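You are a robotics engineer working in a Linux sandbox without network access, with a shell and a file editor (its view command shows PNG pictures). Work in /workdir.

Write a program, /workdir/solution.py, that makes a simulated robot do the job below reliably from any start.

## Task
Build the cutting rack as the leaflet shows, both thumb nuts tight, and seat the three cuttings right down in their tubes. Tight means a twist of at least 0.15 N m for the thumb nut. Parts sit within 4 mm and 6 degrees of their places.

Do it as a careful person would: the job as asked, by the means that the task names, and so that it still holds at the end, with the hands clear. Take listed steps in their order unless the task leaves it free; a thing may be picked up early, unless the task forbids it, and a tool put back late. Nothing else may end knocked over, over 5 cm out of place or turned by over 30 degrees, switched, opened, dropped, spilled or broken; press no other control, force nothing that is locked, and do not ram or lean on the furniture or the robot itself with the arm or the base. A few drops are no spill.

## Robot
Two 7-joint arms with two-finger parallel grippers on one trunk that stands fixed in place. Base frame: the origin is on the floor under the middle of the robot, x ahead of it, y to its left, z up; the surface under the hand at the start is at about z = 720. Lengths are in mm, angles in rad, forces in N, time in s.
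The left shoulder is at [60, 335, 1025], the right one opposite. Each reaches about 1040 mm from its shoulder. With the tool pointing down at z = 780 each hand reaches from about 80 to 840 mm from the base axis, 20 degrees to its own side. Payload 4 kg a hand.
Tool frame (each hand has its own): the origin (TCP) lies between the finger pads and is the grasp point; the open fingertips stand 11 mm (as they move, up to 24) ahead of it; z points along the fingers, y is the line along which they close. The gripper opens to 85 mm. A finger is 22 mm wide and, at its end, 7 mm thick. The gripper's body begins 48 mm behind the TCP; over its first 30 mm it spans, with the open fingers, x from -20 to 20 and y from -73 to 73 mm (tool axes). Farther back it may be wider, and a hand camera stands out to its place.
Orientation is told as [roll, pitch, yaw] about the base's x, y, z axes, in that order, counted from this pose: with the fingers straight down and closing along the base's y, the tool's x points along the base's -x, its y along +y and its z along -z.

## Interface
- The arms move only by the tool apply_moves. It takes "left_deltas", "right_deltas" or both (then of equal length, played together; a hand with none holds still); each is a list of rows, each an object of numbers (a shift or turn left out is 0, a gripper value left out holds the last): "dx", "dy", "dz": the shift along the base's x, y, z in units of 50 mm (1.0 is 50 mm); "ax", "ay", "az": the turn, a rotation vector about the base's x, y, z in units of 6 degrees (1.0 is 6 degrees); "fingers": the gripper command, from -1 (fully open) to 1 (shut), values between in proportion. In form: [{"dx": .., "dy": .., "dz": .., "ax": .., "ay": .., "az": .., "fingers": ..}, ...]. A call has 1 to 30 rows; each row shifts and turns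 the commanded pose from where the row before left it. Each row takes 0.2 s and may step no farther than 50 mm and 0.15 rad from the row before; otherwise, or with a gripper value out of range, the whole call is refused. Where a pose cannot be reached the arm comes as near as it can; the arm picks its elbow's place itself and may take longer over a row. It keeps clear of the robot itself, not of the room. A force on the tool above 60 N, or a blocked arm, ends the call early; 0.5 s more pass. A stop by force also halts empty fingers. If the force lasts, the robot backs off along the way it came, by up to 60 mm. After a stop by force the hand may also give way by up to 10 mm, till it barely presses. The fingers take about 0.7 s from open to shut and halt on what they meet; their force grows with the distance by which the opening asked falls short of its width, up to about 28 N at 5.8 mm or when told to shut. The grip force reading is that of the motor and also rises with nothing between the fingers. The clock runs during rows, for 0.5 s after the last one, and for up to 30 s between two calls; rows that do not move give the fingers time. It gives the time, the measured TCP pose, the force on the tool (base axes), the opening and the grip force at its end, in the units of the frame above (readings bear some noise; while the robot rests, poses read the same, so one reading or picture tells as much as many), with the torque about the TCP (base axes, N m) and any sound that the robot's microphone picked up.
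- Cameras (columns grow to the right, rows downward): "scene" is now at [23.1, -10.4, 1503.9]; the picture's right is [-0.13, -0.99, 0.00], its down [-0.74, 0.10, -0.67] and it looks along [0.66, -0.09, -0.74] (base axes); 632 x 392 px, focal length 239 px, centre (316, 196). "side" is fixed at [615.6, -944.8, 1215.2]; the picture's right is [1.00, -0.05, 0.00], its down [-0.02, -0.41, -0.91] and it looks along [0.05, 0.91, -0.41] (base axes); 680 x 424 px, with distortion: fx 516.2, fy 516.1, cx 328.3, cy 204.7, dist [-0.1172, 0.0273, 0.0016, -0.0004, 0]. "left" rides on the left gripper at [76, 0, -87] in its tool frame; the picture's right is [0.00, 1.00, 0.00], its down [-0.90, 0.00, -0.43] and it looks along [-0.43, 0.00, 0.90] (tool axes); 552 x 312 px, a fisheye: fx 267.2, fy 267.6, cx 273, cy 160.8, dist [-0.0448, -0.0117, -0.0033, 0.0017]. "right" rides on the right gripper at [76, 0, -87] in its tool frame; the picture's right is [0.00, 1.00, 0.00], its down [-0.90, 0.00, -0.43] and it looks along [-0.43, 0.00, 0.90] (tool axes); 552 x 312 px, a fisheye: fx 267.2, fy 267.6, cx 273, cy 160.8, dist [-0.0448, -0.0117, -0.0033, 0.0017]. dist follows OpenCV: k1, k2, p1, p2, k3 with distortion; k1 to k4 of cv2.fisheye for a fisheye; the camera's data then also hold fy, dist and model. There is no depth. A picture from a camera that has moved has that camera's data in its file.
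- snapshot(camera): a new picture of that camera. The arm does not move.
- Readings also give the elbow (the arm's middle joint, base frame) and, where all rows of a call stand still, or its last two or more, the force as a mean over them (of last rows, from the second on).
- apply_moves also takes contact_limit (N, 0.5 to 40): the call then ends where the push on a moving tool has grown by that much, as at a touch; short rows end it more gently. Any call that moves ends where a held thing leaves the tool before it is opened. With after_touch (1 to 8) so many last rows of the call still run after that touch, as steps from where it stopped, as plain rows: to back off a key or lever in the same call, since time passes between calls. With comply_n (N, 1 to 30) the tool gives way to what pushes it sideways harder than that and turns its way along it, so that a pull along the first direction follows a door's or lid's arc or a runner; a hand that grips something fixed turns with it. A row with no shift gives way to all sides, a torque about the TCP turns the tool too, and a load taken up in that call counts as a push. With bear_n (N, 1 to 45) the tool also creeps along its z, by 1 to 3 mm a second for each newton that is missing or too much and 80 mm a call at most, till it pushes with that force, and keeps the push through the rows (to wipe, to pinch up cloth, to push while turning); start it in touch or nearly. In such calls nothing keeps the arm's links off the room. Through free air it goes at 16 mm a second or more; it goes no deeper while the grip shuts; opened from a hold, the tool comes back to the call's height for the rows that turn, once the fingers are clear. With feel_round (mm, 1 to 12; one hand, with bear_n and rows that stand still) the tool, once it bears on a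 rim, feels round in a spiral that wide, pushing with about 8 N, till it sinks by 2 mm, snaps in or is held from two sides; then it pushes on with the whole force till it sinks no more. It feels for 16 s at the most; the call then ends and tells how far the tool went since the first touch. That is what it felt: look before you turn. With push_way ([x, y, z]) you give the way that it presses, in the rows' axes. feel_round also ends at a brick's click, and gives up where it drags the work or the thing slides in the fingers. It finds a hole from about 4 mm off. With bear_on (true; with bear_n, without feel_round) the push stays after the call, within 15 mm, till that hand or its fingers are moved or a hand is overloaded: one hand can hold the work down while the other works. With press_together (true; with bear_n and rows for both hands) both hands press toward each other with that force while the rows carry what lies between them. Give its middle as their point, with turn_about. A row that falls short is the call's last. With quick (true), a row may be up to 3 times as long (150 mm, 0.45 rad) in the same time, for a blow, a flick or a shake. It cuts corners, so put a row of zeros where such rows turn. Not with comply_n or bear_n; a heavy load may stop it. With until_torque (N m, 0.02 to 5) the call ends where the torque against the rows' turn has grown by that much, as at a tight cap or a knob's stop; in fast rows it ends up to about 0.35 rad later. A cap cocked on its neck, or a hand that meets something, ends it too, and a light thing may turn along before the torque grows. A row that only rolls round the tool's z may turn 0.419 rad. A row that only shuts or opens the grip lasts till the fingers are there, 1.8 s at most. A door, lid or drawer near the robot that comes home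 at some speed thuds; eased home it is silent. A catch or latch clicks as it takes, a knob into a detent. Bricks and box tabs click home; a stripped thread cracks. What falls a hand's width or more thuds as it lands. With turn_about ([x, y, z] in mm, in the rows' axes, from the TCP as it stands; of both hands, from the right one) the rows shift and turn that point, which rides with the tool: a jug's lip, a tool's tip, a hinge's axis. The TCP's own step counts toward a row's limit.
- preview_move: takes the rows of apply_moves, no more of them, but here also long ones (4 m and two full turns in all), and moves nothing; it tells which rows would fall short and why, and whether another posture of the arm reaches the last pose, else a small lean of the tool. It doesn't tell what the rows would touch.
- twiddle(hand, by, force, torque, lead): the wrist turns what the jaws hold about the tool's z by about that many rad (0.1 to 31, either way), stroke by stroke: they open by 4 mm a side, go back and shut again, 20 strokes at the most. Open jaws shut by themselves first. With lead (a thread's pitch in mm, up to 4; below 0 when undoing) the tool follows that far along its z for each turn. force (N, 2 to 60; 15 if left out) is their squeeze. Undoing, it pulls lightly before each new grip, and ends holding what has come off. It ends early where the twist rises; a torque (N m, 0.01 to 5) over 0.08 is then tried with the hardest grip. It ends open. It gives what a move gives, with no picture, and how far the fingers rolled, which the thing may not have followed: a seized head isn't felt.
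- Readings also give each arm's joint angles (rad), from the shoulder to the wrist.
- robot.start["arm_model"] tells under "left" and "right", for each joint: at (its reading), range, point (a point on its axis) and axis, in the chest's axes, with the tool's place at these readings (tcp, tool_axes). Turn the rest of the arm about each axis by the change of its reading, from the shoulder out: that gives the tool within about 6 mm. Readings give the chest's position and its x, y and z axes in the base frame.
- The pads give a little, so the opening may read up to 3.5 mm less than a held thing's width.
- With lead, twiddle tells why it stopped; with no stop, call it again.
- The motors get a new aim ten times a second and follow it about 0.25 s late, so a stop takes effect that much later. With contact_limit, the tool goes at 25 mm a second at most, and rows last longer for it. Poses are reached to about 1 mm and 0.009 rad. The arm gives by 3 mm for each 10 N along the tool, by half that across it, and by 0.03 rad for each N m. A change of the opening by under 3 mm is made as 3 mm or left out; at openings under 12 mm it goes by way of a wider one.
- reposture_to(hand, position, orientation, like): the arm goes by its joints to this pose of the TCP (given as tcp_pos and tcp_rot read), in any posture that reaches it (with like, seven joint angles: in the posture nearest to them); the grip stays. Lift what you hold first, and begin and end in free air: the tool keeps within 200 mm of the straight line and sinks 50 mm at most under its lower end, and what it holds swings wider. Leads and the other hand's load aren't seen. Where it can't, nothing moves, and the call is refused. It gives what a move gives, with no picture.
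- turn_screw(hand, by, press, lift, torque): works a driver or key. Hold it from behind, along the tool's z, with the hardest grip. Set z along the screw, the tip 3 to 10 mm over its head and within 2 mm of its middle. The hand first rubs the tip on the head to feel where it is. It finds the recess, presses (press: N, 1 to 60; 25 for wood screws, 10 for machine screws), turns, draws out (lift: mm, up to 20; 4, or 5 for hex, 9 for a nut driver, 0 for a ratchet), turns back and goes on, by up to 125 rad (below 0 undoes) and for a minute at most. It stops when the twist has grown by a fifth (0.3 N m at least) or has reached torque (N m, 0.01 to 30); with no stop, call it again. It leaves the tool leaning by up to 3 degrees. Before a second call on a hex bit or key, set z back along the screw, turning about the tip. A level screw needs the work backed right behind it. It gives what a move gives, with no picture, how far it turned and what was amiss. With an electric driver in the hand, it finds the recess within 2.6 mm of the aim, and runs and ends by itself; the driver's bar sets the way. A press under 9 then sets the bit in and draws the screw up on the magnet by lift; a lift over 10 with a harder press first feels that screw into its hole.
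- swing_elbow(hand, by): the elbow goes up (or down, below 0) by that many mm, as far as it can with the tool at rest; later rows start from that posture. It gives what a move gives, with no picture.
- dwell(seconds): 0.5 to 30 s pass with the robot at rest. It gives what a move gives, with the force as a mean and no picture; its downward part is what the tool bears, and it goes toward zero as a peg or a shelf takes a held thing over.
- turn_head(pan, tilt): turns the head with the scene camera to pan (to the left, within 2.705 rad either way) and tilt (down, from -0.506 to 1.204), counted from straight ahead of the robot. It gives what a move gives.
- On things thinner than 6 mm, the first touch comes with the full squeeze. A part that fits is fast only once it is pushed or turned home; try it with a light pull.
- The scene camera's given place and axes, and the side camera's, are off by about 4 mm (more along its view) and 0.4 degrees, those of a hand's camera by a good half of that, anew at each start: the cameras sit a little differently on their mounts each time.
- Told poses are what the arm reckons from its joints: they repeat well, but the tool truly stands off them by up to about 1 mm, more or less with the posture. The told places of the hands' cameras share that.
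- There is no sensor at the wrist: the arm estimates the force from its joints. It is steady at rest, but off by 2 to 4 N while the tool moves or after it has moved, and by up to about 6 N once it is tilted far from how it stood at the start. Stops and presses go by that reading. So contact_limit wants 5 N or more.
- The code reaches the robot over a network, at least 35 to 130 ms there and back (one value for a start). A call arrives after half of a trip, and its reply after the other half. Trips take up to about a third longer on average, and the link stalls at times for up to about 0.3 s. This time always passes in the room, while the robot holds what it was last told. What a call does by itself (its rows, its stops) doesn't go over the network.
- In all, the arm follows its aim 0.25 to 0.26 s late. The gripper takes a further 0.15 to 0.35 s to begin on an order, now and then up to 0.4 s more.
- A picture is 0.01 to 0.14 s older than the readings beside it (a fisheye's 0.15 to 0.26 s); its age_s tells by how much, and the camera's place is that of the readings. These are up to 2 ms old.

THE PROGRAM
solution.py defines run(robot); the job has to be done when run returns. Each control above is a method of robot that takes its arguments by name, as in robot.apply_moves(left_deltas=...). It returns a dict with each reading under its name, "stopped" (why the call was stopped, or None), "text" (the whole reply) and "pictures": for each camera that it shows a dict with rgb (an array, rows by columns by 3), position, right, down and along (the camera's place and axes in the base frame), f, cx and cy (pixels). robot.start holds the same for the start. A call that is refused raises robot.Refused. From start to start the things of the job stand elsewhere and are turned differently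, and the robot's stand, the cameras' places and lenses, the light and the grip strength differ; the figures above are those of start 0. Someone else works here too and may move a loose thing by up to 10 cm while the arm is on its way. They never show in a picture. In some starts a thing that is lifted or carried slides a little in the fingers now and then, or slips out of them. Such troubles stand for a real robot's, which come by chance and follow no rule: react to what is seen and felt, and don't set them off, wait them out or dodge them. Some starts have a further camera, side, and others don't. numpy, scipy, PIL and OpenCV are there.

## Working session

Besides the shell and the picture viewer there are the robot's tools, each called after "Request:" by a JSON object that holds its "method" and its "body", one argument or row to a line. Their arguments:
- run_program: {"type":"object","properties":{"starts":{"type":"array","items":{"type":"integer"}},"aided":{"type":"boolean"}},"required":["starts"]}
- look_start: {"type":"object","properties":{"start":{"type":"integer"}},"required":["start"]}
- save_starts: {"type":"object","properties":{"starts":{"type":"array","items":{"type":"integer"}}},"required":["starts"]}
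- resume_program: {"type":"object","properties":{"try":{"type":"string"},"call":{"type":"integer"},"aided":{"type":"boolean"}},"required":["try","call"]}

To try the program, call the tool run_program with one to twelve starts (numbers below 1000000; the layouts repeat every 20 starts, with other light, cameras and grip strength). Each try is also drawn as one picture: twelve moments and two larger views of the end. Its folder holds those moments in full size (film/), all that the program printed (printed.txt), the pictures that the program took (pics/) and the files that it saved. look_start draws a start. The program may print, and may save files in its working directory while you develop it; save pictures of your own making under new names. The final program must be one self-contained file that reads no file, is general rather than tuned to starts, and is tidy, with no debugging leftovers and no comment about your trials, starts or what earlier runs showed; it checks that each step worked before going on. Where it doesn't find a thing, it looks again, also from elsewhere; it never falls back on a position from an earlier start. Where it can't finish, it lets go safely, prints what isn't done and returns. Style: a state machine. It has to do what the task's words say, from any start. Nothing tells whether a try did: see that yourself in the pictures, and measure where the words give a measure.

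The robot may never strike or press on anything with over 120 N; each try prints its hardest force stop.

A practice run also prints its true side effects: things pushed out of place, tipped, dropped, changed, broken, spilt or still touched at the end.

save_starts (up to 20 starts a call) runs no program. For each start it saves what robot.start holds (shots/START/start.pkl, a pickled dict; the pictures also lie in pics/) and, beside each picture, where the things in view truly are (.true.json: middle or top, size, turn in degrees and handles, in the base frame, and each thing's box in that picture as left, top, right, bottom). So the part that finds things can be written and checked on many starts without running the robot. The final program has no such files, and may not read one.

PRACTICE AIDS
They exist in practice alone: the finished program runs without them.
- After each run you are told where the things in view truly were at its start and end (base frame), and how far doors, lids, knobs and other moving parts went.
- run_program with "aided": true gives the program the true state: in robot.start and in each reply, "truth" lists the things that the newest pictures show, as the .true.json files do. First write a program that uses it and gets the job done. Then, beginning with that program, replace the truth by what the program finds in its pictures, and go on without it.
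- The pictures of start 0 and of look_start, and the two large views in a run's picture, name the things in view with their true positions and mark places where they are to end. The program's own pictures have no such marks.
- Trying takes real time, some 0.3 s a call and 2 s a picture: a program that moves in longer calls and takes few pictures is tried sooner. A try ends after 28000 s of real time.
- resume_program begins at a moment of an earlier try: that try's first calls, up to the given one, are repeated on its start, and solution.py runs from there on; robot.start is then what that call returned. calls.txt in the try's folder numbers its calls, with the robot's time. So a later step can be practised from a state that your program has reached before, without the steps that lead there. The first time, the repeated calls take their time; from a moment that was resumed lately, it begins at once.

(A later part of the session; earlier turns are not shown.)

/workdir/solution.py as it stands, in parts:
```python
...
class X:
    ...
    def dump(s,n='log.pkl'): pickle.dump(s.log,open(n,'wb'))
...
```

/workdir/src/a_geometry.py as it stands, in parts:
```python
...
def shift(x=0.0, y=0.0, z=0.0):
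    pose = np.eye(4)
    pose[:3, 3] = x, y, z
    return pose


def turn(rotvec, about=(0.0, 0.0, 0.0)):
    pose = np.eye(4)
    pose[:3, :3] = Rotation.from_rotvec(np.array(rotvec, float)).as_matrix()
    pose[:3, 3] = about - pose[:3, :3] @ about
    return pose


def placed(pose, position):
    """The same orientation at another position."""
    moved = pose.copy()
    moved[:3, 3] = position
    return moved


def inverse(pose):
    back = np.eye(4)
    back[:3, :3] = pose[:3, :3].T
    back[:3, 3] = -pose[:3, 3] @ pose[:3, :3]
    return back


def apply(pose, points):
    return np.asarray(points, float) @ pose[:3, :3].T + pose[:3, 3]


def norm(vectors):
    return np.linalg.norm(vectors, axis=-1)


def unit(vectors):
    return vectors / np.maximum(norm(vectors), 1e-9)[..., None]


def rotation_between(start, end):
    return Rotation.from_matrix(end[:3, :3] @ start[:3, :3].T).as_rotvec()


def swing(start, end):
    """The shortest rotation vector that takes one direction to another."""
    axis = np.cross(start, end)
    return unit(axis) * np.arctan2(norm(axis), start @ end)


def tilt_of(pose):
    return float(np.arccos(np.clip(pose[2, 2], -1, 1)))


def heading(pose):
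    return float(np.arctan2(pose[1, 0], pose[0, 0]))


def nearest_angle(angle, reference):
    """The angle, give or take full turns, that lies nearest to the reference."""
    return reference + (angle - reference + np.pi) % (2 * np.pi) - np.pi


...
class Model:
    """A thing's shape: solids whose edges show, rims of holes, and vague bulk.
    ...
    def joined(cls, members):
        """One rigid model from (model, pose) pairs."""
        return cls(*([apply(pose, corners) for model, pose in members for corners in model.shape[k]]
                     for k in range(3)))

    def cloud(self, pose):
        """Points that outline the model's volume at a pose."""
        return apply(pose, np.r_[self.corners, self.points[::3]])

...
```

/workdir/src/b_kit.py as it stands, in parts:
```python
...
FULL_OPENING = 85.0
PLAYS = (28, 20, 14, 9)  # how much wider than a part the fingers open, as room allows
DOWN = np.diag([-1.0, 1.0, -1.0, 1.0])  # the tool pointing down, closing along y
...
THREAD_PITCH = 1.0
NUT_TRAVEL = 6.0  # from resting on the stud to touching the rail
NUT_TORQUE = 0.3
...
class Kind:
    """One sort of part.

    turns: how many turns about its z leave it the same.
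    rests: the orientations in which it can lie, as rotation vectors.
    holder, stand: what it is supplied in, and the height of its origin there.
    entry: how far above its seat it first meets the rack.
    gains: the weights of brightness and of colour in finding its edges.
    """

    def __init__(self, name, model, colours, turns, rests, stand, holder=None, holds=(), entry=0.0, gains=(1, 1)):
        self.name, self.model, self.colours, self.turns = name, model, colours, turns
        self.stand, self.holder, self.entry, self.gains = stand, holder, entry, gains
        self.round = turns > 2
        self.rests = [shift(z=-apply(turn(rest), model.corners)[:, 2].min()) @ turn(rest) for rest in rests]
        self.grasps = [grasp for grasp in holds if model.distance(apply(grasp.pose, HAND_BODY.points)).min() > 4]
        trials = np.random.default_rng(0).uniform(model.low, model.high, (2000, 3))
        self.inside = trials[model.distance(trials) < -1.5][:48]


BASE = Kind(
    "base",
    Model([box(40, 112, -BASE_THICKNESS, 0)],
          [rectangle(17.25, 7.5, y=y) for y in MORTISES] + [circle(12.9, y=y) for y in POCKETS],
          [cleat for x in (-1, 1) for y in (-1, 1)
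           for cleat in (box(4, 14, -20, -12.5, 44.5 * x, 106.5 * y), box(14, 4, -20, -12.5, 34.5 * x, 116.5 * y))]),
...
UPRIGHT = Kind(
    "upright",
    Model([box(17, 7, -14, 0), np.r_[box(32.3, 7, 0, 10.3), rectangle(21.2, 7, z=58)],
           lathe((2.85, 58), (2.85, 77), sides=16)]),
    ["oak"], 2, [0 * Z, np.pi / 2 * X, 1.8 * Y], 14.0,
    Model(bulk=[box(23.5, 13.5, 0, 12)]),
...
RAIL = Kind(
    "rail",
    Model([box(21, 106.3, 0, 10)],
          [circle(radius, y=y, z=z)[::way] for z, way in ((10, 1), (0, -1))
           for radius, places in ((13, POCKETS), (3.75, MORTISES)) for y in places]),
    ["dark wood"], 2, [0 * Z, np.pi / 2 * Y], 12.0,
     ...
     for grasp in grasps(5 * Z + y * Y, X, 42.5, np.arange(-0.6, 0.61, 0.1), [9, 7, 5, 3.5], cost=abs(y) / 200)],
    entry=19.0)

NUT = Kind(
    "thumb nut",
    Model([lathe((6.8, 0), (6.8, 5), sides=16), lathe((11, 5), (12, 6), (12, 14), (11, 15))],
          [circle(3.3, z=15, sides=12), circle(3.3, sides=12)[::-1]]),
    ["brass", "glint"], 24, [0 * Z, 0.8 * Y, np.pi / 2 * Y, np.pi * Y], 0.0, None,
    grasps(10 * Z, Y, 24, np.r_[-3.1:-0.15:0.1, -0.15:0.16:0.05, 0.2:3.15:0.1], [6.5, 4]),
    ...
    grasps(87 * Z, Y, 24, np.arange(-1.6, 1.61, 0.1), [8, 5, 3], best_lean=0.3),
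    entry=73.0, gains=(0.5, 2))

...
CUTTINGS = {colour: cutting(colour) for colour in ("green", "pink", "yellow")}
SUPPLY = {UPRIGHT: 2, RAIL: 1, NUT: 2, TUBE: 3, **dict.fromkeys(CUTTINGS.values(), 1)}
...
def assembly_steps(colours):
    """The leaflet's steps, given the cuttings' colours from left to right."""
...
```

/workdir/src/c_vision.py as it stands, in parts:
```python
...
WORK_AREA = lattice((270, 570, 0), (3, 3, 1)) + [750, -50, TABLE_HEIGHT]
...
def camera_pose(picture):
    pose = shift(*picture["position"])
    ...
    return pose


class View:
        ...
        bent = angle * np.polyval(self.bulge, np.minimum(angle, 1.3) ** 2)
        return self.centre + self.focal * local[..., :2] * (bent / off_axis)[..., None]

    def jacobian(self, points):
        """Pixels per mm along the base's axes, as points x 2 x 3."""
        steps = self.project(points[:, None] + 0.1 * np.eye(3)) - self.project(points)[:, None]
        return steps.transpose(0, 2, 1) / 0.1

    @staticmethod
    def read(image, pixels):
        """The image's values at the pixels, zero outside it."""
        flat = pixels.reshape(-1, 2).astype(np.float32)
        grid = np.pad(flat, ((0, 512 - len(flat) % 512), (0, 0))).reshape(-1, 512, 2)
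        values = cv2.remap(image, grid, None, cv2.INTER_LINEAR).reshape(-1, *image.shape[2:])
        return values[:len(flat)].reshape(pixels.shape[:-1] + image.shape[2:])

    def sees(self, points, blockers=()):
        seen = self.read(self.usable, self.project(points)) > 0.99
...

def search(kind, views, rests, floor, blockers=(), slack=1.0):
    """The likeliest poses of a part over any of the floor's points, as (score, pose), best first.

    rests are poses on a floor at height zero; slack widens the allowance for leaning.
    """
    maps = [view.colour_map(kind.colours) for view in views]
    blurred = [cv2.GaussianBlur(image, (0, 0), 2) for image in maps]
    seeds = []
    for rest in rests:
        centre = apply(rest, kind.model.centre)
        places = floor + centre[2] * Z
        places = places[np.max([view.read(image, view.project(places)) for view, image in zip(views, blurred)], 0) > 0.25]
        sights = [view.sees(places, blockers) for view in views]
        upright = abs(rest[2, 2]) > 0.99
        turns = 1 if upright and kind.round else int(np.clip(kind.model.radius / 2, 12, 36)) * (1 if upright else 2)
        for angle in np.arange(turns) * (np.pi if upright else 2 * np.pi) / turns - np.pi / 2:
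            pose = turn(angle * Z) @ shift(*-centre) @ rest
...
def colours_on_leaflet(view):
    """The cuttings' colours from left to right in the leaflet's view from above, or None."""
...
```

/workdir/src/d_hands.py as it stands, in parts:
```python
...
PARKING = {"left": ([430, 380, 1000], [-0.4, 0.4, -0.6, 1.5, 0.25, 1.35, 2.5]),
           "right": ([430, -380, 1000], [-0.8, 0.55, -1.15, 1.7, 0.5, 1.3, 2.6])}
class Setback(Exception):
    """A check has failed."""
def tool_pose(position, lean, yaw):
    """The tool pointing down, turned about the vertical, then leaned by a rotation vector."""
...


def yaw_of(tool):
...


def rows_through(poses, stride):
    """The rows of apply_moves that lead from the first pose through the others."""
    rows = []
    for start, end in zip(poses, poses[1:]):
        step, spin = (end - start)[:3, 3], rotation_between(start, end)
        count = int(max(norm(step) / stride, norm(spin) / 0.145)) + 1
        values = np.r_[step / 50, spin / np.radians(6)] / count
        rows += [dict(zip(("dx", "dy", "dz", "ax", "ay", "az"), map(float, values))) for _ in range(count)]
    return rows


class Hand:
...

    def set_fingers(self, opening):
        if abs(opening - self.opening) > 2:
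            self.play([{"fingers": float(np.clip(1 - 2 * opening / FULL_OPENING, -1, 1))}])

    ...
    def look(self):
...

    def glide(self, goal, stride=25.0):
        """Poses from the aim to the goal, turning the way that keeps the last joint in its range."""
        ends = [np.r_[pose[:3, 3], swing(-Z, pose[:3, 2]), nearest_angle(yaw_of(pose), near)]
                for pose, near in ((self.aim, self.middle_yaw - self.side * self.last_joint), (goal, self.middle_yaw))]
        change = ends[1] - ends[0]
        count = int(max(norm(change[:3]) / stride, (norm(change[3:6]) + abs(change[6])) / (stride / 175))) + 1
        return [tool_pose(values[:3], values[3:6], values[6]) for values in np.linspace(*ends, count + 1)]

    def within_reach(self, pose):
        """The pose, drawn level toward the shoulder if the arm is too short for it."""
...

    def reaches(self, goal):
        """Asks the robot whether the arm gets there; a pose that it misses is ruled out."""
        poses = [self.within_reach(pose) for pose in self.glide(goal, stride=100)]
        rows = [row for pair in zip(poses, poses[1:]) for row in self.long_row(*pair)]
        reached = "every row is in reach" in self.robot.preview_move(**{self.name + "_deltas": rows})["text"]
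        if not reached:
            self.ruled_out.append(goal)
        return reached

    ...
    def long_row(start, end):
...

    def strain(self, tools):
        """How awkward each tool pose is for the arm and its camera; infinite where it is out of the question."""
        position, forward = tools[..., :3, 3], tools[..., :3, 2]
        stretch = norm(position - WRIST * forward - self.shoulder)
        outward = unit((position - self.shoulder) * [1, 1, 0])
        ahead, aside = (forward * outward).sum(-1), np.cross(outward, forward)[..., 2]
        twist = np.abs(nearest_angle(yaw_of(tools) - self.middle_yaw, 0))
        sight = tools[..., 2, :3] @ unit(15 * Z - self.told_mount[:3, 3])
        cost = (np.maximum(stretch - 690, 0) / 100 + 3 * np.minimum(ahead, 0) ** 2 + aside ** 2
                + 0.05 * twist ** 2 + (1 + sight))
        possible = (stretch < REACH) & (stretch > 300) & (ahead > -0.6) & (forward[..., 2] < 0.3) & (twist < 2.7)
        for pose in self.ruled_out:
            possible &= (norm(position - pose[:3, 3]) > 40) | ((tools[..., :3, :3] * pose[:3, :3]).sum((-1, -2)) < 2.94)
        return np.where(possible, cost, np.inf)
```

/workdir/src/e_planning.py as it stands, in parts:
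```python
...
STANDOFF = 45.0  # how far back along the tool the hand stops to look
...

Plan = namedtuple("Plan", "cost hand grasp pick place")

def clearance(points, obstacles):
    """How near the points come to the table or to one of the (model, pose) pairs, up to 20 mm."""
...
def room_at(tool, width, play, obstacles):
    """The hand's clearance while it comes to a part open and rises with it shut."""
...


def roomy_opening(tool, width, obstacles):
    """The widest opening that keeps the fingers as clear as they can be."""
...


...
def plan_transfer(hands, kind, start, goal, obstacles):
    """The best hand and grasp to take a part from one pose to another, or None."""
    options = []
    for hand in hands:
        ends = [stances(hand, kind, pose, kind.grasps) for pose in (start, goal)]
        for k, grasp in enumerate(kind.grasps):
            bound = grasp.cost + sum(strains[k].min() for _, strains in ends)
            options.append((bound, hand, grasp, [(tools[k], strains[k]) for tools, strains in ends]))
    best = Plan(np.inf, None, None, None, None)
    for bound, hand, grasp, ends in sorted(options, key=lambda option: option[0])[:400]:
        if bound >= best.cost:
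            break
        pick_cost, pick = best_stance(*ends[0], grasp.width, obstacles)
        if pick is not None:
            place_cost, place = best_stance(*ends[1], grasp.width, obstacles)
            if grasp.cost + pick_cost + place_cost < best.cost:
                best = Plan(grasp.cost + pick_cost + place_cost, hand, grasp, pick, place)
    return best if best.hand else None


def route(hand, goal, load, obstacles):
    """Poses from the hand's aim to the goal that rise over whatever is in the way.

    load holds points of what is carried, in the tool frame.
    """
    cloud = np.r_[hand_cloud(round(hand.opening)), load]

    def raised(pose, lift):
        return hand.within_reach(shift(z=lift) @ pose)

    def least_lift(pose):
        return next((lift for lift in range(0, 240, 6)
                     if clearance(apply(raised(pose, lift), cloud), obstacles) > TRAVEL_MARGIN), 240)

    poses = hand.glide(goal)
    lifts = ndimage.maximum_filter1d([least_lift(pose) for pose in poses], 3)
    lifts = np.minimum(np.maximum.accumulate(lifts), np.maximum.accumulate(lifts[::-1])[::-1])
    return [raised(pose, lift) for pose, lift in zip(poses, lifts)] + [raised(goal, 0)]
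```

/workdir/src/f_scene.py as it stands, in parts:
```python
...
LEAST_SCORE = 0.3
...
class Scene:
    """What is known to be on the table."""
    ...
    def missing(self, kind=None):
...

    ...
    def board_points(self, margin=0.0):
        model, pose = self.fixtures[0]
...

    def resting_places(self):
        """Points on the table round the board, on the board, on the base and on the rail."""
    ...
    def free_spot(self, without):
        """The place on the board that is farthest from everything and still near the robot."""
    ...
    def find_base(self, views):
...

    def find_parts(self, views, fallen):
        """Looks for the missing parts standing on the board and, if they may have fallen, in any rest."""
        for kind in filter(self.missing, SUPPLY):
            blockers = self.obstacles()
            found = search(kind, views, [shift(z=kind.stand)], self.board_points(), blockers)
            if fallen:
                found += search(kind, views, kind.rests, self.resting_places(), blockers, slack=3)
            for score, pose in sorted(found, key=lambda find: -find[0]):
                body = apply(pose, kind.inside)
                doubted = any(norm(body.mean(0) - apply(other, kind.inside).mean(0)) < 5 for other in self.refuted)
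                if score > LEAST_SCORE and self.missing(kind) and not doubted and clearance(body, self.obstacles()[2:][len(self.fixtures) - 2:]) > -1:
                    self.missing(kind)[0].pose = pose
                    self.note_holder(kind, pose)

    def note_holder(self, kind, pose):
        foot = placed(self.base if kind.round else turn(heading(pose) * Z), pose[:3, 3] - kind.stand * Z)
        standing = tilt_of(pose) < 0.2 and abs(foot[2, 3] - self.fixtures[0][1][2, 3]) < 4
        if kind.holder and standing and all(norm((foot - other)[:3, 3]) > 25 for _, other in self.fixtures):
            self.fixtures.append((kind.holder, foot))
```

```bash
cd /workdir && python3 - <<'EOF'
p='src/d_hands.py'; s=open(p).read()
a=s.index("def rows_through"); b=s.index("    def set_fingers")
s=s[:a]+'''def rows_through(poses, stride, spin=0.145):
    """The rows of apply_moves that lead from the first pose through the others."""
    rows = []
    for start, end in zip(poses, poses[1:]):
        step, rotation = (end - start)[:3, 3], rotation_between(start, end)
        count = int(max(norm(step) / stride, norm(rotation) / spin)) + 1
        values = np.r_[step / 50, rotation / np.radians(6)] / count
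        rows += [dict(zip(("dx", "dy", "dz", "ax", "ay", "az"), map(float, values))) for _ in range(count)]
    return rows


class Hand:
    """One arm with its gripper and its camera."""

    def __init__(self, robot, name):
        self.robot, self.name = robot, name
        self.side = 1 if name == "left" else -1
        self.middle_yaw = 2.6 * self.side  # here the last joint is in the middle of its range
        self.shoulder = np.array([60, 330 * self.side, 0]) + robot.start["chest position"]
        self.ruled_out = []
        self.take_readings(robot.start)
        self.told_mount = inverse(self.pose) @ camera_pose(robot.start["pictures"][name])
        self.mount, self.mount_support = self.told_mount, 0.0

    def take_readings(self, reply):
        self.pose = shift(*reply[self.name + "_tcp_pos"])
        self.pose[:3, :3] = Rotation.from_euler("xyz", reply[self.name + "_tcp_rot"]).as_matrix() @ DOWN[:3, :3]
        self.opening = reply[self.name + "_gripper_width"]
        self.holding = self.opening > 8 and reply[self.name + "_grip_force"] > 12
        self.last_joint = reply[self.name + "_joint angles"][6]

    def call(self, control, **arguments):
        try:
            reply = getattr(self.robot, control)(**arguments)
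        except self.robot.Refused as refusal:
            raise Setback(f"the robot refused {control}: {refusal}")
        self.take_readings(reply)
        return reply

    def play(self, rows, **options):
        """Plays rows; tells why they were stopped, if they were."""
        was_holding = self.holding
        stopped = self.call("apply_moves", **{self.name + "_deltas": rows}, **options)["stopped"]
        if was_holding and not self.holding and "fingers" not in rows[0]:
            raise Setback("the part slipped out of the fingers")
        return stopped

    def follow(self, poses, stride, **options):
        rows = rows_through([self.pose, *poses], stride) + [{}]
        for first in range(0, len(rows), 30):
            stopped = self.play(rows[first:first + 30], **options)
            if stopped:
                return stopped
        return None

    def move(self, poses, stride=40.0):
        """Moves through free air."""
        stopped = self.follow(poses, stride)
        if stopped:
            raise Setback(stopped)
        if norm((self.pose - poses[-1])[:3, 3]) > 8 or norm(rotation_between(self.pose, poses[-1])) > 0.06:
            self.ruled_out.append(poses[-1])
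            raise Setback("the arm fell short")

    def creep(self, *poses):
        """Moves slowly through the poses until the tool touches something."""
        self.follow(poses, 3.0, contact_limit=7)

    def feel_down(self):
        """Presses down lightly and circles until the held part sinks in."""
        self.play([{}, {}], bear_n=8, feel_round=3, push_way=[0, 0, -1])

'''+s[b:]
s=s.replace("Poses from the aim to the goal","Poses from here to the goal").replace("((self.aim, self.middle_yaw","((self.pose, self.middle_yaw")
s=s.replace("        rows = [row for pair in zip(poses, poses[1:]) for row in self.long_row(*pair)]\n","        rows = rows_through(poses, 200, spin=1)\n")
a=s.index("    @staticmethod\n    def long_row"); b=s.index("    def strain")
s=s[:a]+s[b:]
open(p,'w').write(s)

p='src/e_planning.py'; s=open(p).read()
s=s.replace("Poses from the hand's aim to the goal","Poses from the hand to the goal")
s=s.replace('''def route(hand''','''def plan_laying(hands, kind, start, spot, seat, obstacles):
    """A transfer that lays a part on a free spot, its top toward the robot, from where it can go to its seat."""
    for rest in kind.rests:
        facing = turn((np.pi - np.arctan2(rest[1, 2], rest[0, 2])) * Z) @ rest
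        goal = shift(*spot - apply(facing, kind.model.centre) * [1, 1, 0]) @ facing
        plan = plan_transfer(hands, kind, goal, seat, obstacles) and plan_transfer(hands, kind, start, goal, obstacles)
        if plan:
            return plan
    return None


def route(hand''')
s=s.replace('"cost hand grasp pick place"','"cost hand grasp start goal pick place"').replace("Plan(np.inf, None, None, None, None)","Plan(np.inf, *[None] * 6)").replace("hand, grasp, pick, place)","hand, grasp, start, goal, pick, place)")
open(p,'w').write(s)

p='src/b_kit.py'; s=open(p).read()
s=s.replace('''    gains: the weights of brightness and of colour in finding its edges.
''','''    aside: how far it has to be held off its seat to let the camera see the rack.
    gains: the weights of brightness and of colour in finding its edges.
    least_support: the share of its edges that has to be found to count as seen.
''')
s=s.replace('''holds=(), entry=0.0, gains=(1, 1)):
        self.name, self.model, self.colours, self.turns = name, model, colours, turns
        self.stand, self.holder, self.entry, self.gains = stand, holder, entry, gains
''','''holds=(),
                 entry=0.0, aside=0.0, gains=(1, 1), least_support=0.4):
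        self.name, self.model, self.colours, self.turns = name, model, colours, turns
        self.stand, self.holder, self.entry, self.aside = stand, holder, entry, aside
        self.gains, self.least_support = gains, least_support
''')
s=s.replace("    entry=19.0)","    entry=19.0, aside=50.0)").replace("entry=73.0, gains=(0.5, 2))","entry=73.0, gains=(0.5, 2), least_support=0.25)")
open(p,'w').write(s)

p='src/f_scene.py'; s=open(p).read()
a=s.index("    def find_parts"); b=s.index("    def note_holder")
s=s[:a]+'''    def find_parts(self, views, fallen, guesses=()):
        """Looks for the missing parts: as supplied, at the (kind, pose) guesses and, if fallen, in any rest."""
        for kind in filter(self.missing, SUPPLY):
            blockers = self.obstacles()
            found = search(kind, views, [shift(z=kind.stand)], self.board_points(), blockers,
                           [pose for other, pose in guesses if other is kind])
            if fallen:
                found += search(kind, views, kind.rests, self.resting_places(), blockers, slack=3)
            found = [(score * 0.6 ** sum(norm((pose - other)[:3, 3]) < 6 for other in self.refuted), pose)
                     for score, pose in found]
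            for score, pose in sorted(found, key=lambda find: -find[0]):
                others = self.obstacles()[len(self.fixtures):]
                if score > LEAST_SCORE and self.missing(kind) and clearance(apply(pose, kind.inside), others) > -2:
                    self.missing(kind)[0].pose = pose
                    self.note_holder(kind, pose)

'''+s[b:]
open(p,'w').write(s)

p='src/c_vision.py'; s=open(p).read()
s=s.replace("def search(kind, views, rests, floor, blockers=(), slack=1.0):","def search(kind, views, rests, floor, blockers=(), guesses=(), slack=1.0):")
s=s.replace("    seeds = []\n","    seeds = [(1.0, guess) for guess in guesses]\n")
open(p,'w').write(s)
EOF
cat > src/g_job.py <<'EOF'


# ------------------------------------------------------------------- the job

# Viewpoints: the TCP's place from the base, and the tool's forward lean.
SURVEYS = ([(-130, y, 210, 0.6) for y in (-250, 0, 250)],
           [(-40, y, 190, 0.5) for y in (-330, -110, 110, 300)],
           [(-170, y, 150, 0.9) for y in (-330, -110, 110, 300)])
LEAFLET_VIEWPOINTS = [(130, -40, 170, 1.35), (170, -90, 160, 1.3), (60, 0, 170, 1.5), (150, 90, 170, 1.35)]
INSPECTION_VIEWPOINTS = [(-105, -45, 140, 1.3), (-90, 45, 160, 1.15)]

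# How far a guessed pose may be off: three shifts and three turns.
NEARBY = np.array([3, 3, 1.5, 0.04, 0.04, 0.05])
SEATED = np.array([1.5, 1.5, 2, 0.03, 0.03, 0.03])
IN_HAND = np.array([2.5, 0.5, 2, 0.02, 0.09, 0.015])
IN_MORTISE = np.array([0.5, 0.5, 0.1, 0.005, 0.003, 0.01])
FIXED = np.array([2, 2, 1.2, 0.003, 0.003, 0.005])

TRIES_PER_STEP = 8


def misfit(kind, pose, goal):
    """How far a part is from a goal pose: sideways, upward and in angle."""
    offset = apply(pose, kind.model.centre) - apply(goal, kind.model.centre)
    twist = 0 if kind.round else nearest_angle(2 * heading(inverse(goal) @ pose), 0) / 2
    return norm(offset[:2]), offset[2], np.hypot(norm(swing(pose[:3, 2], goal[:3, 2])), twist)


def sits_at(kind, pose, goal):
    if pose is None:
        return False
    sideways, upward, angle = misfit(kind, pose, goal)
    return sideways < 6 and abs(upward) < 3 and angle < 0.1


def tool_for(kind, held, tool, goal):
    """The tool pose nearest to the given one that brings the held part to a goal."""
    pose = tool @ held
    pose = turn(swing(pose[:3, 2], goal[:3, 2])) @ pose
    if not kind.round:
        pose = pose @ turn(-nearest_angle(2 * heading(inverse(goal) @ pose), 0) / 2 * Z)
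    return placed(pose, goal[:3, 3]) @ inverse(held)


class Job:
    """The state machine. Each state is a method that returns the next state."""

    def __init__(self, robot):
        self.hands = [Hand(robot, "right"), Hand(robot, "left")]
        self.hand = None  # the hand at work; the other one is parked
        self.scene = Scene()
        self.steps = []
        self.seated = {}  # step: its part
        self.tight = set()
        self.setbacks = Counter()
        self.fruitless_surveys = 0
        self.step = self.part = self.plan = None
        self.held = None  # the carried part's pose in the tool frame
        self.goal = None  # where the carried part is to go

    def run(self):
        state = self.get_ready
        while state:
            try:
                state = state()
            except Setback as setback:
                state = self.recover(state, setback)
        self.report()

    # ---- moving

    def use(self, hand):
        if self.hand not in (None, hand):
            self.park()
        self.hand = hand

    def park(self):
        self.travel(tool_pose(PARKING[self.hand.name][0], -0.3 * Y, self.hand.middle_yaw))

    def travel(self, goal):
        if self.held is None:
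            self.hand.move(route(self.hand, goal, np.zeros((0, 3)), self.scene.obstacles()))
        else:
            load = self.part.kind.model.cloud(self.held)
            self.hand.move(route(self.hand, goal, load, self.scene.obstacles(self.part)))

    def back_off(self):
        self.hand.move([self.hand.within_reach(self.hand.pose @ shift(z=-STANDOFF))], 15)

    def let_go(self):
        hand = self.hand
        if self.held is not None:
            self.part.pose, self.held = hand.pose @ self.held, None
        hand.set_fingers(roomy_opening(hand.pose, hand.opening, self.scene.obstacles(self.part)))
        self.back_off()

    def reach_in(self, tool):
        """Brings the open fingers from the standoff to a tool pose, stopping at any touch."""
        self.hand.move([self.hand.within_reach(tool @ shift(z=10 - STANDOFF))])
        for _ in range(2):
            self.hand.creep(tool)
            if norm((self.hand.pose - tool)[:3, 3]) < 2.5:
                return
        self.back_off()
        raise Setback("something is in the way of the fingers")

    # ---- seeing

    def look_from(self, viewpoint):
        anchor = self.scene.base if self.scene.base is not None else shift(*WORK_AREA.mean(0) + [-30, 0, 30])
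        position = apply(anchor, viewpoint[:3])
        self.use(self.hands[int(position[1] > 60)])
        self.hand.set_fingers(FULL_OPENING)
        self.travel(tool_pose(position, -viewpoint[3] * Y, np.pi))
        return self.hand.look()

    def sight_part(self, part, guess, views, spread, **options):
        """Locates a part near a guessed pose, or farther off if it fits clearly better there; else None."""
        kind, blockers = part.kind, self.scene.obstacles(part)
        near, far = (locate(kind.model, guess, views, spread * scale, blockers, kind.gains, **options) for scale in (1, 3))
        pose, support = far if far[1] > near[1] + 0.08 else near
        return pose if support > kind.least_support else None

    def sight_held(self, view):
        tool = self.hand.pose
        return self.sight_part(self.part, tool @ self.held, [view], IN_HAND, axes=tool, pivot=apply(tool, 15 * Z))

    def sight_base(self, views, blockers=()):
        """The base's pose as the views show it, going by all the wooden parts of the rack; else None."""
        wood = [step for step in self.seated if step.kind in (UPRIGHT, RAIL)]
        rack = Model.joined([(BASE.model, np.eye(4))] + [(step.kind.model, shift(*step.seat)) for step in wood])
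        blockers = [*blockers, *((step.kind.model, part.pose) for step, part in self.seated.items() if step not in wood)]
        pose, support = locate(rack, self.scene.base, views, FIXED, blockers, pivot=self.scene.base[:3, 3])
        return pose if support > BASE.least_support else None

    def stud_offset(self, base, view, blockers):
        """How far the studs that the step's part goes over stand off their places, on average."""
        offsets = []
        for step, part in self.seated.items():
            if step.kind is UPRIGHT and abs(step.seat[1] - self.step.seat[1]) < 100:
                seat = self.seat_of(step, base)
                others = [item for item in self.scene.obstacles(part) if item[1] is not self.part.pose]
                pose, _ = locate(UPRIGHT.model, seat, [view], IN_MORTISE, others + blockers, pivot=seat[:3, 3])
                offsets.append(apply(pose, 77 * Z) - apply(seat, 77 * Z))
        return np.mean(offsets, 0) * [1, 1, 0]

    def seat_of(self, step, base):
        """Where a step's part goes; a nut that is not yet tight stands higher."""
        return base @ shift(*step.seat) @ shift(z=NUT_TRAVEL * (step.kind is NUT and step not in self.tight))

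    # ---- states

    def get_ready(self):
        for hand in self.hands:
            hand.look()
            hand.park()
        return self.survey

    def survey(self):
        """Looks over the table for whatever is missing, from other places after each failure."""
        scene = self.scene
        guesses = [(self.step.kind, self.seat_of(self.step, scene.base))] if self.step else []
        for _ in SURVEYS:
            viewpoints = SURVEYS[self.fruitless_surveys % len(SURVEYS)]
            views = [self.look_from(point) for point in viewpoints[::-1 if self.hand is self.hands[1] else 1]]
            if scene.base is None:
                scene.find_base(views)
            if scene.base is not None:
                scene.find_parts(views, bool(self.steps or self.fruitless_surveys), guesses)
            if not scene.missing():
                break
            self.fruitless_surveys += 1
        if scene.base is None:
            raise Setback("the rack's base is not in sight")
        return self.choose if self.steps else self.read_leaflet

    def read_leaflet(self):
        for viewpoint in LEAFLET_VIEWPOINTS:
            colours = colours_on_leaflet(self.look_from(viewpoint))
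            if colours:
                self.steps = assembly_steps(colours)
                return self.choose
        raise Setback("the leaflet can't be read")

    def choose(self):
        """Takes up the first open step, with the nearest part for it."""
        self.step = next(iter(self.open_steps()), None)
        self.part = self.seated.get(self.step)
        if self.step is None:
            return self.inspect
        if self.part:
            return self.fasten
        seat = self.seat_of(self.step, self.scene.base)
        spare = [part for part in self.scene.parts
                 if part.kind is self.step.kind and part.pose is not None and part not in self.seated.values()]
        if not spare:
            raise Setback("no part for it is in sight")
        self.part = min(spare, key=lambda part: norm((part.pose - seat)[:3, 3]))
        return self.plan_move

    def plan_move(self):
        """Plans to take the part to its seat or, failing that, to lay it down in a handier pose."""
        part, obstacles = self.part, self.scene.obstacles(self.part)
        seat = self.seat_of(self.step, self.scene.base)
        for _ in range(8):
            self.plan = (plan_transfer(self.hands, part.kind, part.pose, seat, obstacles)
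                         or plan_laying(self.hands, part.kind, part.pose, self.scene.free_spot(part), seat, obstacles))
            if self.plan is None:
                break
            if self.plan.hand.reaches(self.plan.pick) and self.plan.hand.reaches(self.plan.place):
                return self.approach
        part.pose = None
        raise Setback("there is no way to take hold of the part")

    def approach(self):
        """Stops short of the part and looks whether it is still where it was seen."""
        part, plan = self.part, self.plan
        self.use(plan.hand)
        self.hand.set_fingers(roomy_opening(plan.pick, plan.grasp.width, self.scene.obstacles(part)))
        self.travel(plan.pick @ shift(z=-STANDOFF))
        part.pose = self.sight_part(part, plan.start, [self.hand.look()], NEARBY)
        if part.pose is None:
            self.scene.refuted.append(plan.start)
            self.fruitless_surveys += len(self.scene.refuted) > 1
            raise Setback("the part is not where it was seen")
        if sits_at(part.kind, part.pose, self.seat_of(self.step, self.scene.base)):
            return self.verify
        sideways, upward, angle = misfit(part.kind, part.pose, plan.start)
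        if np.hypot(sideways, upward) > 5 or angle > 0.12:
            raise Setback("the part lies a little differently")
        return self.pick

    def pick(self):
        hand, part, plan = self.hand, self.part, self.plan
        grip = apply(inverse(plan.start) @ plan.pick, 15 * Z)
        before, after = apply(plan.start, grip), apply(part.pose, grip)
        self.reach_in(shift(*after - before) @ turn(rotation_between(plan.start, part.pose) * Z, before) @ plan.pick)
        hand.set_fingers(0)
        if not hand.holding or abs(hand.opening - plan.grasp.width) > 4:
            width, part.pose = hand.opening, None
            self.let_go()
            raise Setback(f"the fingers shut at {width} mm")
        self.held, self.goal = inverse(plan.pick) @ plan.start, plan.goal
        self.scene.refuted.clear()
        return self.align if sits_at(part.kind, plan.goal, self.seat_of(self.step, self.scene.base)) else self.lay_down

    def align(self):
        """Sees the held part and the rack in one picture and brings the part over its seat."""
        hand, kind = self.hand, self.part.kind
        tool = tool_for(kind, self.held, self.plan.place, self.goal)
        for _ in range(3):
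            self.travel(shift(-kind.aside, 0, kind.entry + 22) @ tool)
            view = hand.look()
            pose = self.sight_held(view)
            base = None if pose is None else self.sight_base([view], [(kind.model, pose)])
            if base is None:
                raise Setback("the part and the rack can't both be made out")
            self.held, self.goal = inverse(hand.pose) @ pose, self.seat_of(self.step, base)
            if kind in (RAIL, NUT):
                self.goal = shift(*self.stud_offset(base, view, [(kind.model, pose)])) @ self.goal
            before, tool = tool, tool_for(kind, self.held, tool, self.goal)
            if np.isinf(hand.strain(tool)) or room_at(tool, hand.opening, PLAYS[-1], self.scene.obstacles(self.part)) < -1:
                return self.put_back
            if norm(rotation_between(before, tool)) < 0.04:
                break
        hand.move([shift(z=kind.entry + height) @ tool for height in (22, 12)], 20)
        return self.insert

    def insert(self):
        """Lowers the part by touch and lets go only once it is down."""
        hand, kind = self.hand, self.part.kind
        tool = tool_for(kind, self.held, hand.pose, self.goal)
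        hand.creep(shift(z=kind.entry + 3) @ tool, shift(z=-3) @ tool)
        if (hand.pose - tool)[2, 3] > 1.5:
            hand.feel_down()
        pose = self.sight_held(hand.look())
        if not sits_at(kind, hand.pose @ self.held if pose is None else pose, self.goal):
            self.held = self.held if pose is None else inverse(hand.pose) @ pose
            hand.move([shift(z=kind.entry + 12 - (hand.pose - tool)[2, 3]) @ hand.pose], 10)
            raise Setback("the part does not go in")
        self.let_go()
        return self.verify

    def verify(self):
        part, view = self.part, self.hand.look()
        base = self.sight_base([view], [(part.kind.model, part.pose)])
        seat = self.seat_of(self.step, self.scene.base if base is None else base)
        part.pose = self.sight_part(part, seat, [view], SEATED)
        if not sits_at(part.kind, part.pose, seat):
            raise Setback("the part does not sit in its place")
        self.seated[self.step] = part
        return self.choose

    def fasten(self):
        """Spins the nut down until a fresh grip turns it no farther, and sees that it is down on the rail."""
        nut = self.part
        height = apply(self.scene.base, self.step.seat)[2] + 10

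        def over_nut(hand, lean, yaw):
            centre = [*apply(nut.pose, 10 * Z)[:2], height]
            return tool_pose(centre, lean * np.cross(unit((centre - hand.shoulder) * [1, 1, 0]), Z), yaw) @ shift(z=-18.5)

        hand, lean = next(((hand, lean) for lean in np.arange(0, 0.2, 0.005) for hand in self.hands
                           if np.isfinite(hand.strain(over_nut(hand, lean, np.pi)))), (None, None))
        if hand is None:
            raise Setback("the nut is out of reach")
        self.use(hand)
        hand.set_fingers(40)
        self.travel(over_nut(hand, lean, np.pi) @ shift(z=-STANDOFF))
        nut.pose = self.sight_part(nut, nut.pose, [hand.look()], SEATED)
        resisted = 0
        if nut.pose is not None:
            self.reach_in(over_nut(hand, lean, np.pi))
            for _ in range(9):
                reply = hand.call("twiddle", hand=hand.name, by=8, force=15, torque=NUT_TORQUE, lead=THREAD_PITCH)
                stopped = reply["stopped"] or ""
                resisted = "twist" in stopped and reply["fingers rolled"] < 0.3
                if resisted or stopped and "twist" not in stopped:
                    break
                hand.move([over_nut(hand, lean, yaw_of(hand.pose))], 5)
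            hand.set_fingers(45)
            self.back_off()
        del self.seated[self.step]
        if not resisted:
            nut.pose = None
            raise Setback("the nut does not get tight")
        self.tight.add(self.step)
        return self.verify

    def lay_down(self):
        """Sets the held part down at its goal, outside the rack."""
        tool = tool_for(self.part.kind, self.held, self.plan.place, self.goal)
        self.travel(shift(z=self.part.kind.stand + 15) @ tool)
        self.hand.creep(shift(z=-3) @ tool)
        self.let_go()
        return self.choose

    def put_back(self):
        self.goal, self.plan = self.plan.start, self.plan._replace(place=self.plan.pick)
        self.setbacks[self.step] += 1
        return self.lay_down

    def inspect(self):
        """Looks at the finished rack from the front; a cutting that has risen or tipped is seated anew."""
        views = [self.look_from(point) for point in INSPECTION_VIEWPOINTS]
        base = self.sight_base(views)
        for step, part in list(self.seated.items()):
            seat = self.seat_of(step, self.scene.base if base is None else base)
            pose = self.sight_part(part, seat, views, SEATED)
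            if step.kind in CUTTINGS.values() and not sits_at(step.kind, pose, seat):
                self.step, self.part, part.pose = step, part, pose
                del self.seated[step]
                raise Setback("the part no longer sits in its place")
        return self.retire

    def retire(self):
        if self.held is not None and self.hand.holding:
            self.put_back()()
        if self.hand:
            self.park()
        return None

    # ---- when a check fails

    def recover(self, state, setback):
        print(f"{self.step.name if self.step else 'preparing'}: {setback}")
        self.setbacks[self.step] += 1
        if self.held is not None and not self.hand.holding:
            self.held = self.part.pose = None
        if self.step not in self.seated:
            self.tight.discard(self.step)
        if state == self.retire:
            return None
        if self.setbacks[self.step] >= TRIES_PER_STEP:
            return self.retire
        if self.held is not None:
            return self.align if self.setbacks[self.step] % 4 and state != self.lay_down else self.put_back
        return self.survey if self.scene.missing(self.step and self.step.kind) or not self.steps else self.choose

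    def open_steps(self):
        return [step for step in self.steps if step not in (self.tight if step.kind is NUT else self.seated)]

    def report(self):
        if not self.steps:
            print("Not done: the whole job.")
        elif self.open_steps():
            print("Not done:", ", ".join(step.name for step in self.open_steps()) + ".")
        else:
            print("The rack is built, both nuts are tight and the cuttings are seated.")


def run(robot):
    Job(robot).run()
EOF
cat > src/z_dev.py <<'EOF'


# ---- practice harness (not part of the final program)
import pickle, time, traceback, builtins
np.set_printoptions(precision=1, suppress=True, linewidth=200)
_LOG = open("log.txt", "w")
_S = dict(t=0.0, truth=None, views=[], tag="", job=None)
def _log(*a): builtins.print(f"{_S['t']:6.1f}", *a, file=_LOG, flush=True)
def print(*a): builtins.print(*a); _log("PRINT", *a)
def _fmt(T): return "None" if T is None else f"{T[:3,3]} rot {np.degrees(Rotation.from_matrix(T[:3,:3]).as_rotvec())}"
_NAMES = {"upright": "upright", "rail": "rail", "thumb nut": "nut", "tube": "rooting", "green cutting": "ivy", "pink cutting": "nerve", "yellow cutting": "peper"}
def _true(kind, pose):
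    if not _S["truth"] or pose is None: return ""
    c = apply(pose, kind.model.centre)
    ts = [t for t in _S["truth"] if _NAMES[kind.name] in t["name"]]
    if not ts: return "TRUE none"
    t = min(ts, key=lambda t: norm(np.array(t["centre"]) - c))
    return f"TRUE {t['centre']} err {c - t['centre']} yaw {t['yaw']} tilt {t['tilt']}"
_call = Hand.call
def _call2(self, control, **kw):
    t = time.time(); r = _call(self, control, **kw); _S["t"] = r["time"]
    if r.get("truth"): _S["truth"] = r["truth"]
    rows = kw.get(self.name + "_deltas")
    extra = {k: v for k, v in kw.items() if not k.endswith("_deltas") and k not in ("like", "hand")}
    notes = [l[:110] for l in r["text"].split("\n") if "out of reach" in l or "went since" in l or "rolled" in l or "sound" in l or "heard" in l]
    _log("   ", self.name[0], control[:7], len(rows or []), extra or "", "->", self.pose[:3, 3], f"f{np.round(self.pose[:3,2]*100).astype(int)} y{yaw_of(self.pose):.2f} j7 {self.last_joint:.1f} w{self.opening} F", r[self.name + "_contact_force"], (r["stopped"] or "")[:90], *notes)
    return r
Hand.call = _call2
_look = Hand.look
def _look2(self):
    got = {}
    class Spy:
        def snapshot(s, **kw):
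            got.update(robot.snapshot(**kw)); return got
    robot, self.robot = self.robot, Spy()
    try: v = _look(self)
    finally: self.robot = robot
    if got.get("truth"): _S["truth"] = got["truth"]
    j = _S["job"]; p = dict(got["pictures"][self.name]); p["rgb"] = cv2.imencode(".png", np.asarray(p["rgb"]))[1]
    v.index = len(_S["views"])
    _S["views"].append(dict(tag=_S["tag"], step=j.step and j.step.name, hand=self.name, pic=p, cam=v.pose, tool=self.pose, opening=self.opening, truth=_S["truth"], t=_S["t"], held=j.held, base=j.scene.base,
        parts=[(q.kind.name, q.pose) for q in j.scene.parts], holders=[T for m, T in j.scene.fixtures], fits=[]))
    _log("    look", v.index, f"mount {self.mount_support:.2f}" if v.index < 6 else "")
    return v
Hand.look = _look2
_locate = locate
_Q = dict(on=False)
def locate(model, guess, views, spread, *a, **kw):
    pose, support = _locate(model, guess, views, spread, *a, **kw)
    if _Q["on"]:
        kind = next((k for k in SUPPLY if k.model is model), None)
        d = inverse(guess) @ pose
        _log("      fit", kind.name if kind else "rack", f"{support:.2f}", pose[:3, 3], "moved", (pose - guess)[:3, 3], np.degrees(rotation_between(guess, pose)), f"tilt {np.degrees(tilt_of(pose)):.1f}", _true(kind, pose) if kind else "")
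        for v in views: _S["views"][v.index]["fits"].append((kind.name if kind else "rack", guess, pose, support, np.array(spread)))
    return pose, support
def _loud(name):
    f = getattr(Job, name)
    def g(self, *a, **kw):
        _Q["on"] = True
        try: return f(self, *a, **kw)
        finally: _Q["on"] = False
    setattr(Job, name, g)
for _n in ("sight_part", "sight_base", "stud_offset"): _loud(_n)
_search = search
def search(kind, views, rests, *a, **kw):
    t = time.time(); f = _search(kind, views, rests, *a, **kw)
    _log("      search", kind.name, len(rests), f"{time.time()-t:.1f}s", "; ".join(f"{s:.2f} {np.round(p[:3,3]).astype(int)} t{np.degrees(tilt_of(p)):.0f}" for s, p in f[:5]))
    return f
def _state(name):
    f = getattr(Job, name)
    def g(self):
        _S["tag"] = name; _log(name.upper(), self.step.name if self.step else "")
        r = f(self)
        if name == "plan_move": _log("      plan", self.plan.hand.name, f"{self.plan.cost:.2f}", self.plan.pick[:3, 3], np.round(self.plan.pick[:3, 2] * 100), self.plan.place[:3, 3], np.round(self.plan.place[:3, 2] * 100), "ruled out", [len(h.ruled_out) for h in self.hands])
        if name == "read_leaflet": _log("      ", [s.name for s in self.steps[-3:]])
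        return r
    setattr(Job, name, g)
for _n in "get_ready survey read_leaflet plan_move approach pick align insert verify fasten lay_down put_back inspect retire".split(): _state(_n)
def run(robot):
    job = _S["job"] = Job(robot); t = time.time()
    try:
        if "dev_hook" in globals(): dev_hook(job, robot)
        job.run()
    except Exception:
        print(traceback.format_exc())
    finally:
        pickle.dump(_S["views"], open("views.pkl", "wb")); _log("real", round(time.time() - t), "cpu", round(time.process_time()))
EOF
cat > mk.sh <<'EOF'
#!/bin/bash
# mk.sh [dev [hook]] : builds solution.py
cd /workdir
if [ "$1" = dev ]; then cat src/[a-y]*.py src/z_dev.py $2 > solution.py; else cat src/[a-y]*.py > solution.py; fi
python3 -c "import ast;ast.parse(open('solution.py').read())" && wc -l solution.py
EOF
./mk.sh dev; python3 -m pyflakes solution.py 2>&1 | head
```

```text
1494 solution.py
python3.13: No module named pyflakes
```

Request:
{"method": "run_program", "body": {
  "starts": [0],
  "aided": true
}}

```text
start 0: the program ran to its end; ended at 534 s after 175 calls; force stops 0; side effects: none; picture: runs/020_start0/film.png
truly, at the start (base frame, mm): rack upright middle [703.0, 235.0, 777.0], turned -90.0 degrees; rack upright middle [703.0, 160.0, 777.0], turned -90.0 degrees; tube rail middle [848.0, -75.0, 749.0], turned -90.0 degrees; rooting tube middle [698.0, -290.0, 778.0], turned -90.0 degrees; rooting tube middle [698.0, -359.0, 778.0], turned -90.0 degrees; rooting tube middle [698.0, -428.0, 778.0], turned -90.0 degrees; ivy cutting middle [612.0, -363.0, 779.0], turned -90.0 degrees; nerve plant cutting middle [613.0, -432.0, 775.0], turned -90.0 degrees; peperomia cutting middle [615.0, -296.0, 780.0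], turned -90.0 degrees; thumb nut middle [608.0, 235.0, 739.0], turned -90.0 degrees; thumb nut middle [608.0, 160.0, 739.0], turned -90.0 degrees; cutting rack base middle [718.0, -75.0, 742.0], turned -90.0 degrees; cutting rack board middle [728.0, -75.0, 749.0], turned -90.0 degrees
truly, at the end (base frame, mm): rack upright middle [718.0, 15.0, 783.0], turned -90.0 degrees; rack upright middle [787.0, -155.0, 774.0], turned -85.0 degrees; tube rail middle [810.0, -64.0, 757.0], turned -86.0 degrees; rooting tube middle [698.0, -290.0, 778.0], turned -90.0 degrees; rooting tube middle [698.0, -359.0, 778.0], turned -90.0 degrees; rooting tube middle [698.0, -428.0, 778.0], turned -90.0 degrees; ivy cutting middle [612.0, -363.0, 779.0], turned -90.0 degrees; nerve plant cutting middle [613.0, -432.0, 775.0], turned -90.0 degrees; peperomia cutting middle [615.0, -296.0, 780.0], turned -90.0 degrees; thumb nut middle [608.0, 235.0, 739.0], turned -90.0 degrees; thumb nut middle [827.0, -153.0, 757.0], turned -53.0 degrees
right thumb nut: the nut does not get tight
right thumb nut: the part and the rack can't both be made out
right thumb nut: the part and the rack can't both be made out
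right thumb nut: the part and the rack can't both be made out
right thumb nut: the part lies a little differently
right thumb nut: the part lies a little differently
right thumb nut: the part and the rack can't both be made out
Not done: right thumb nut, left thumb nut, left tube, middle tube, right tube, green cutting, pink cutting, yellow cutting.
```

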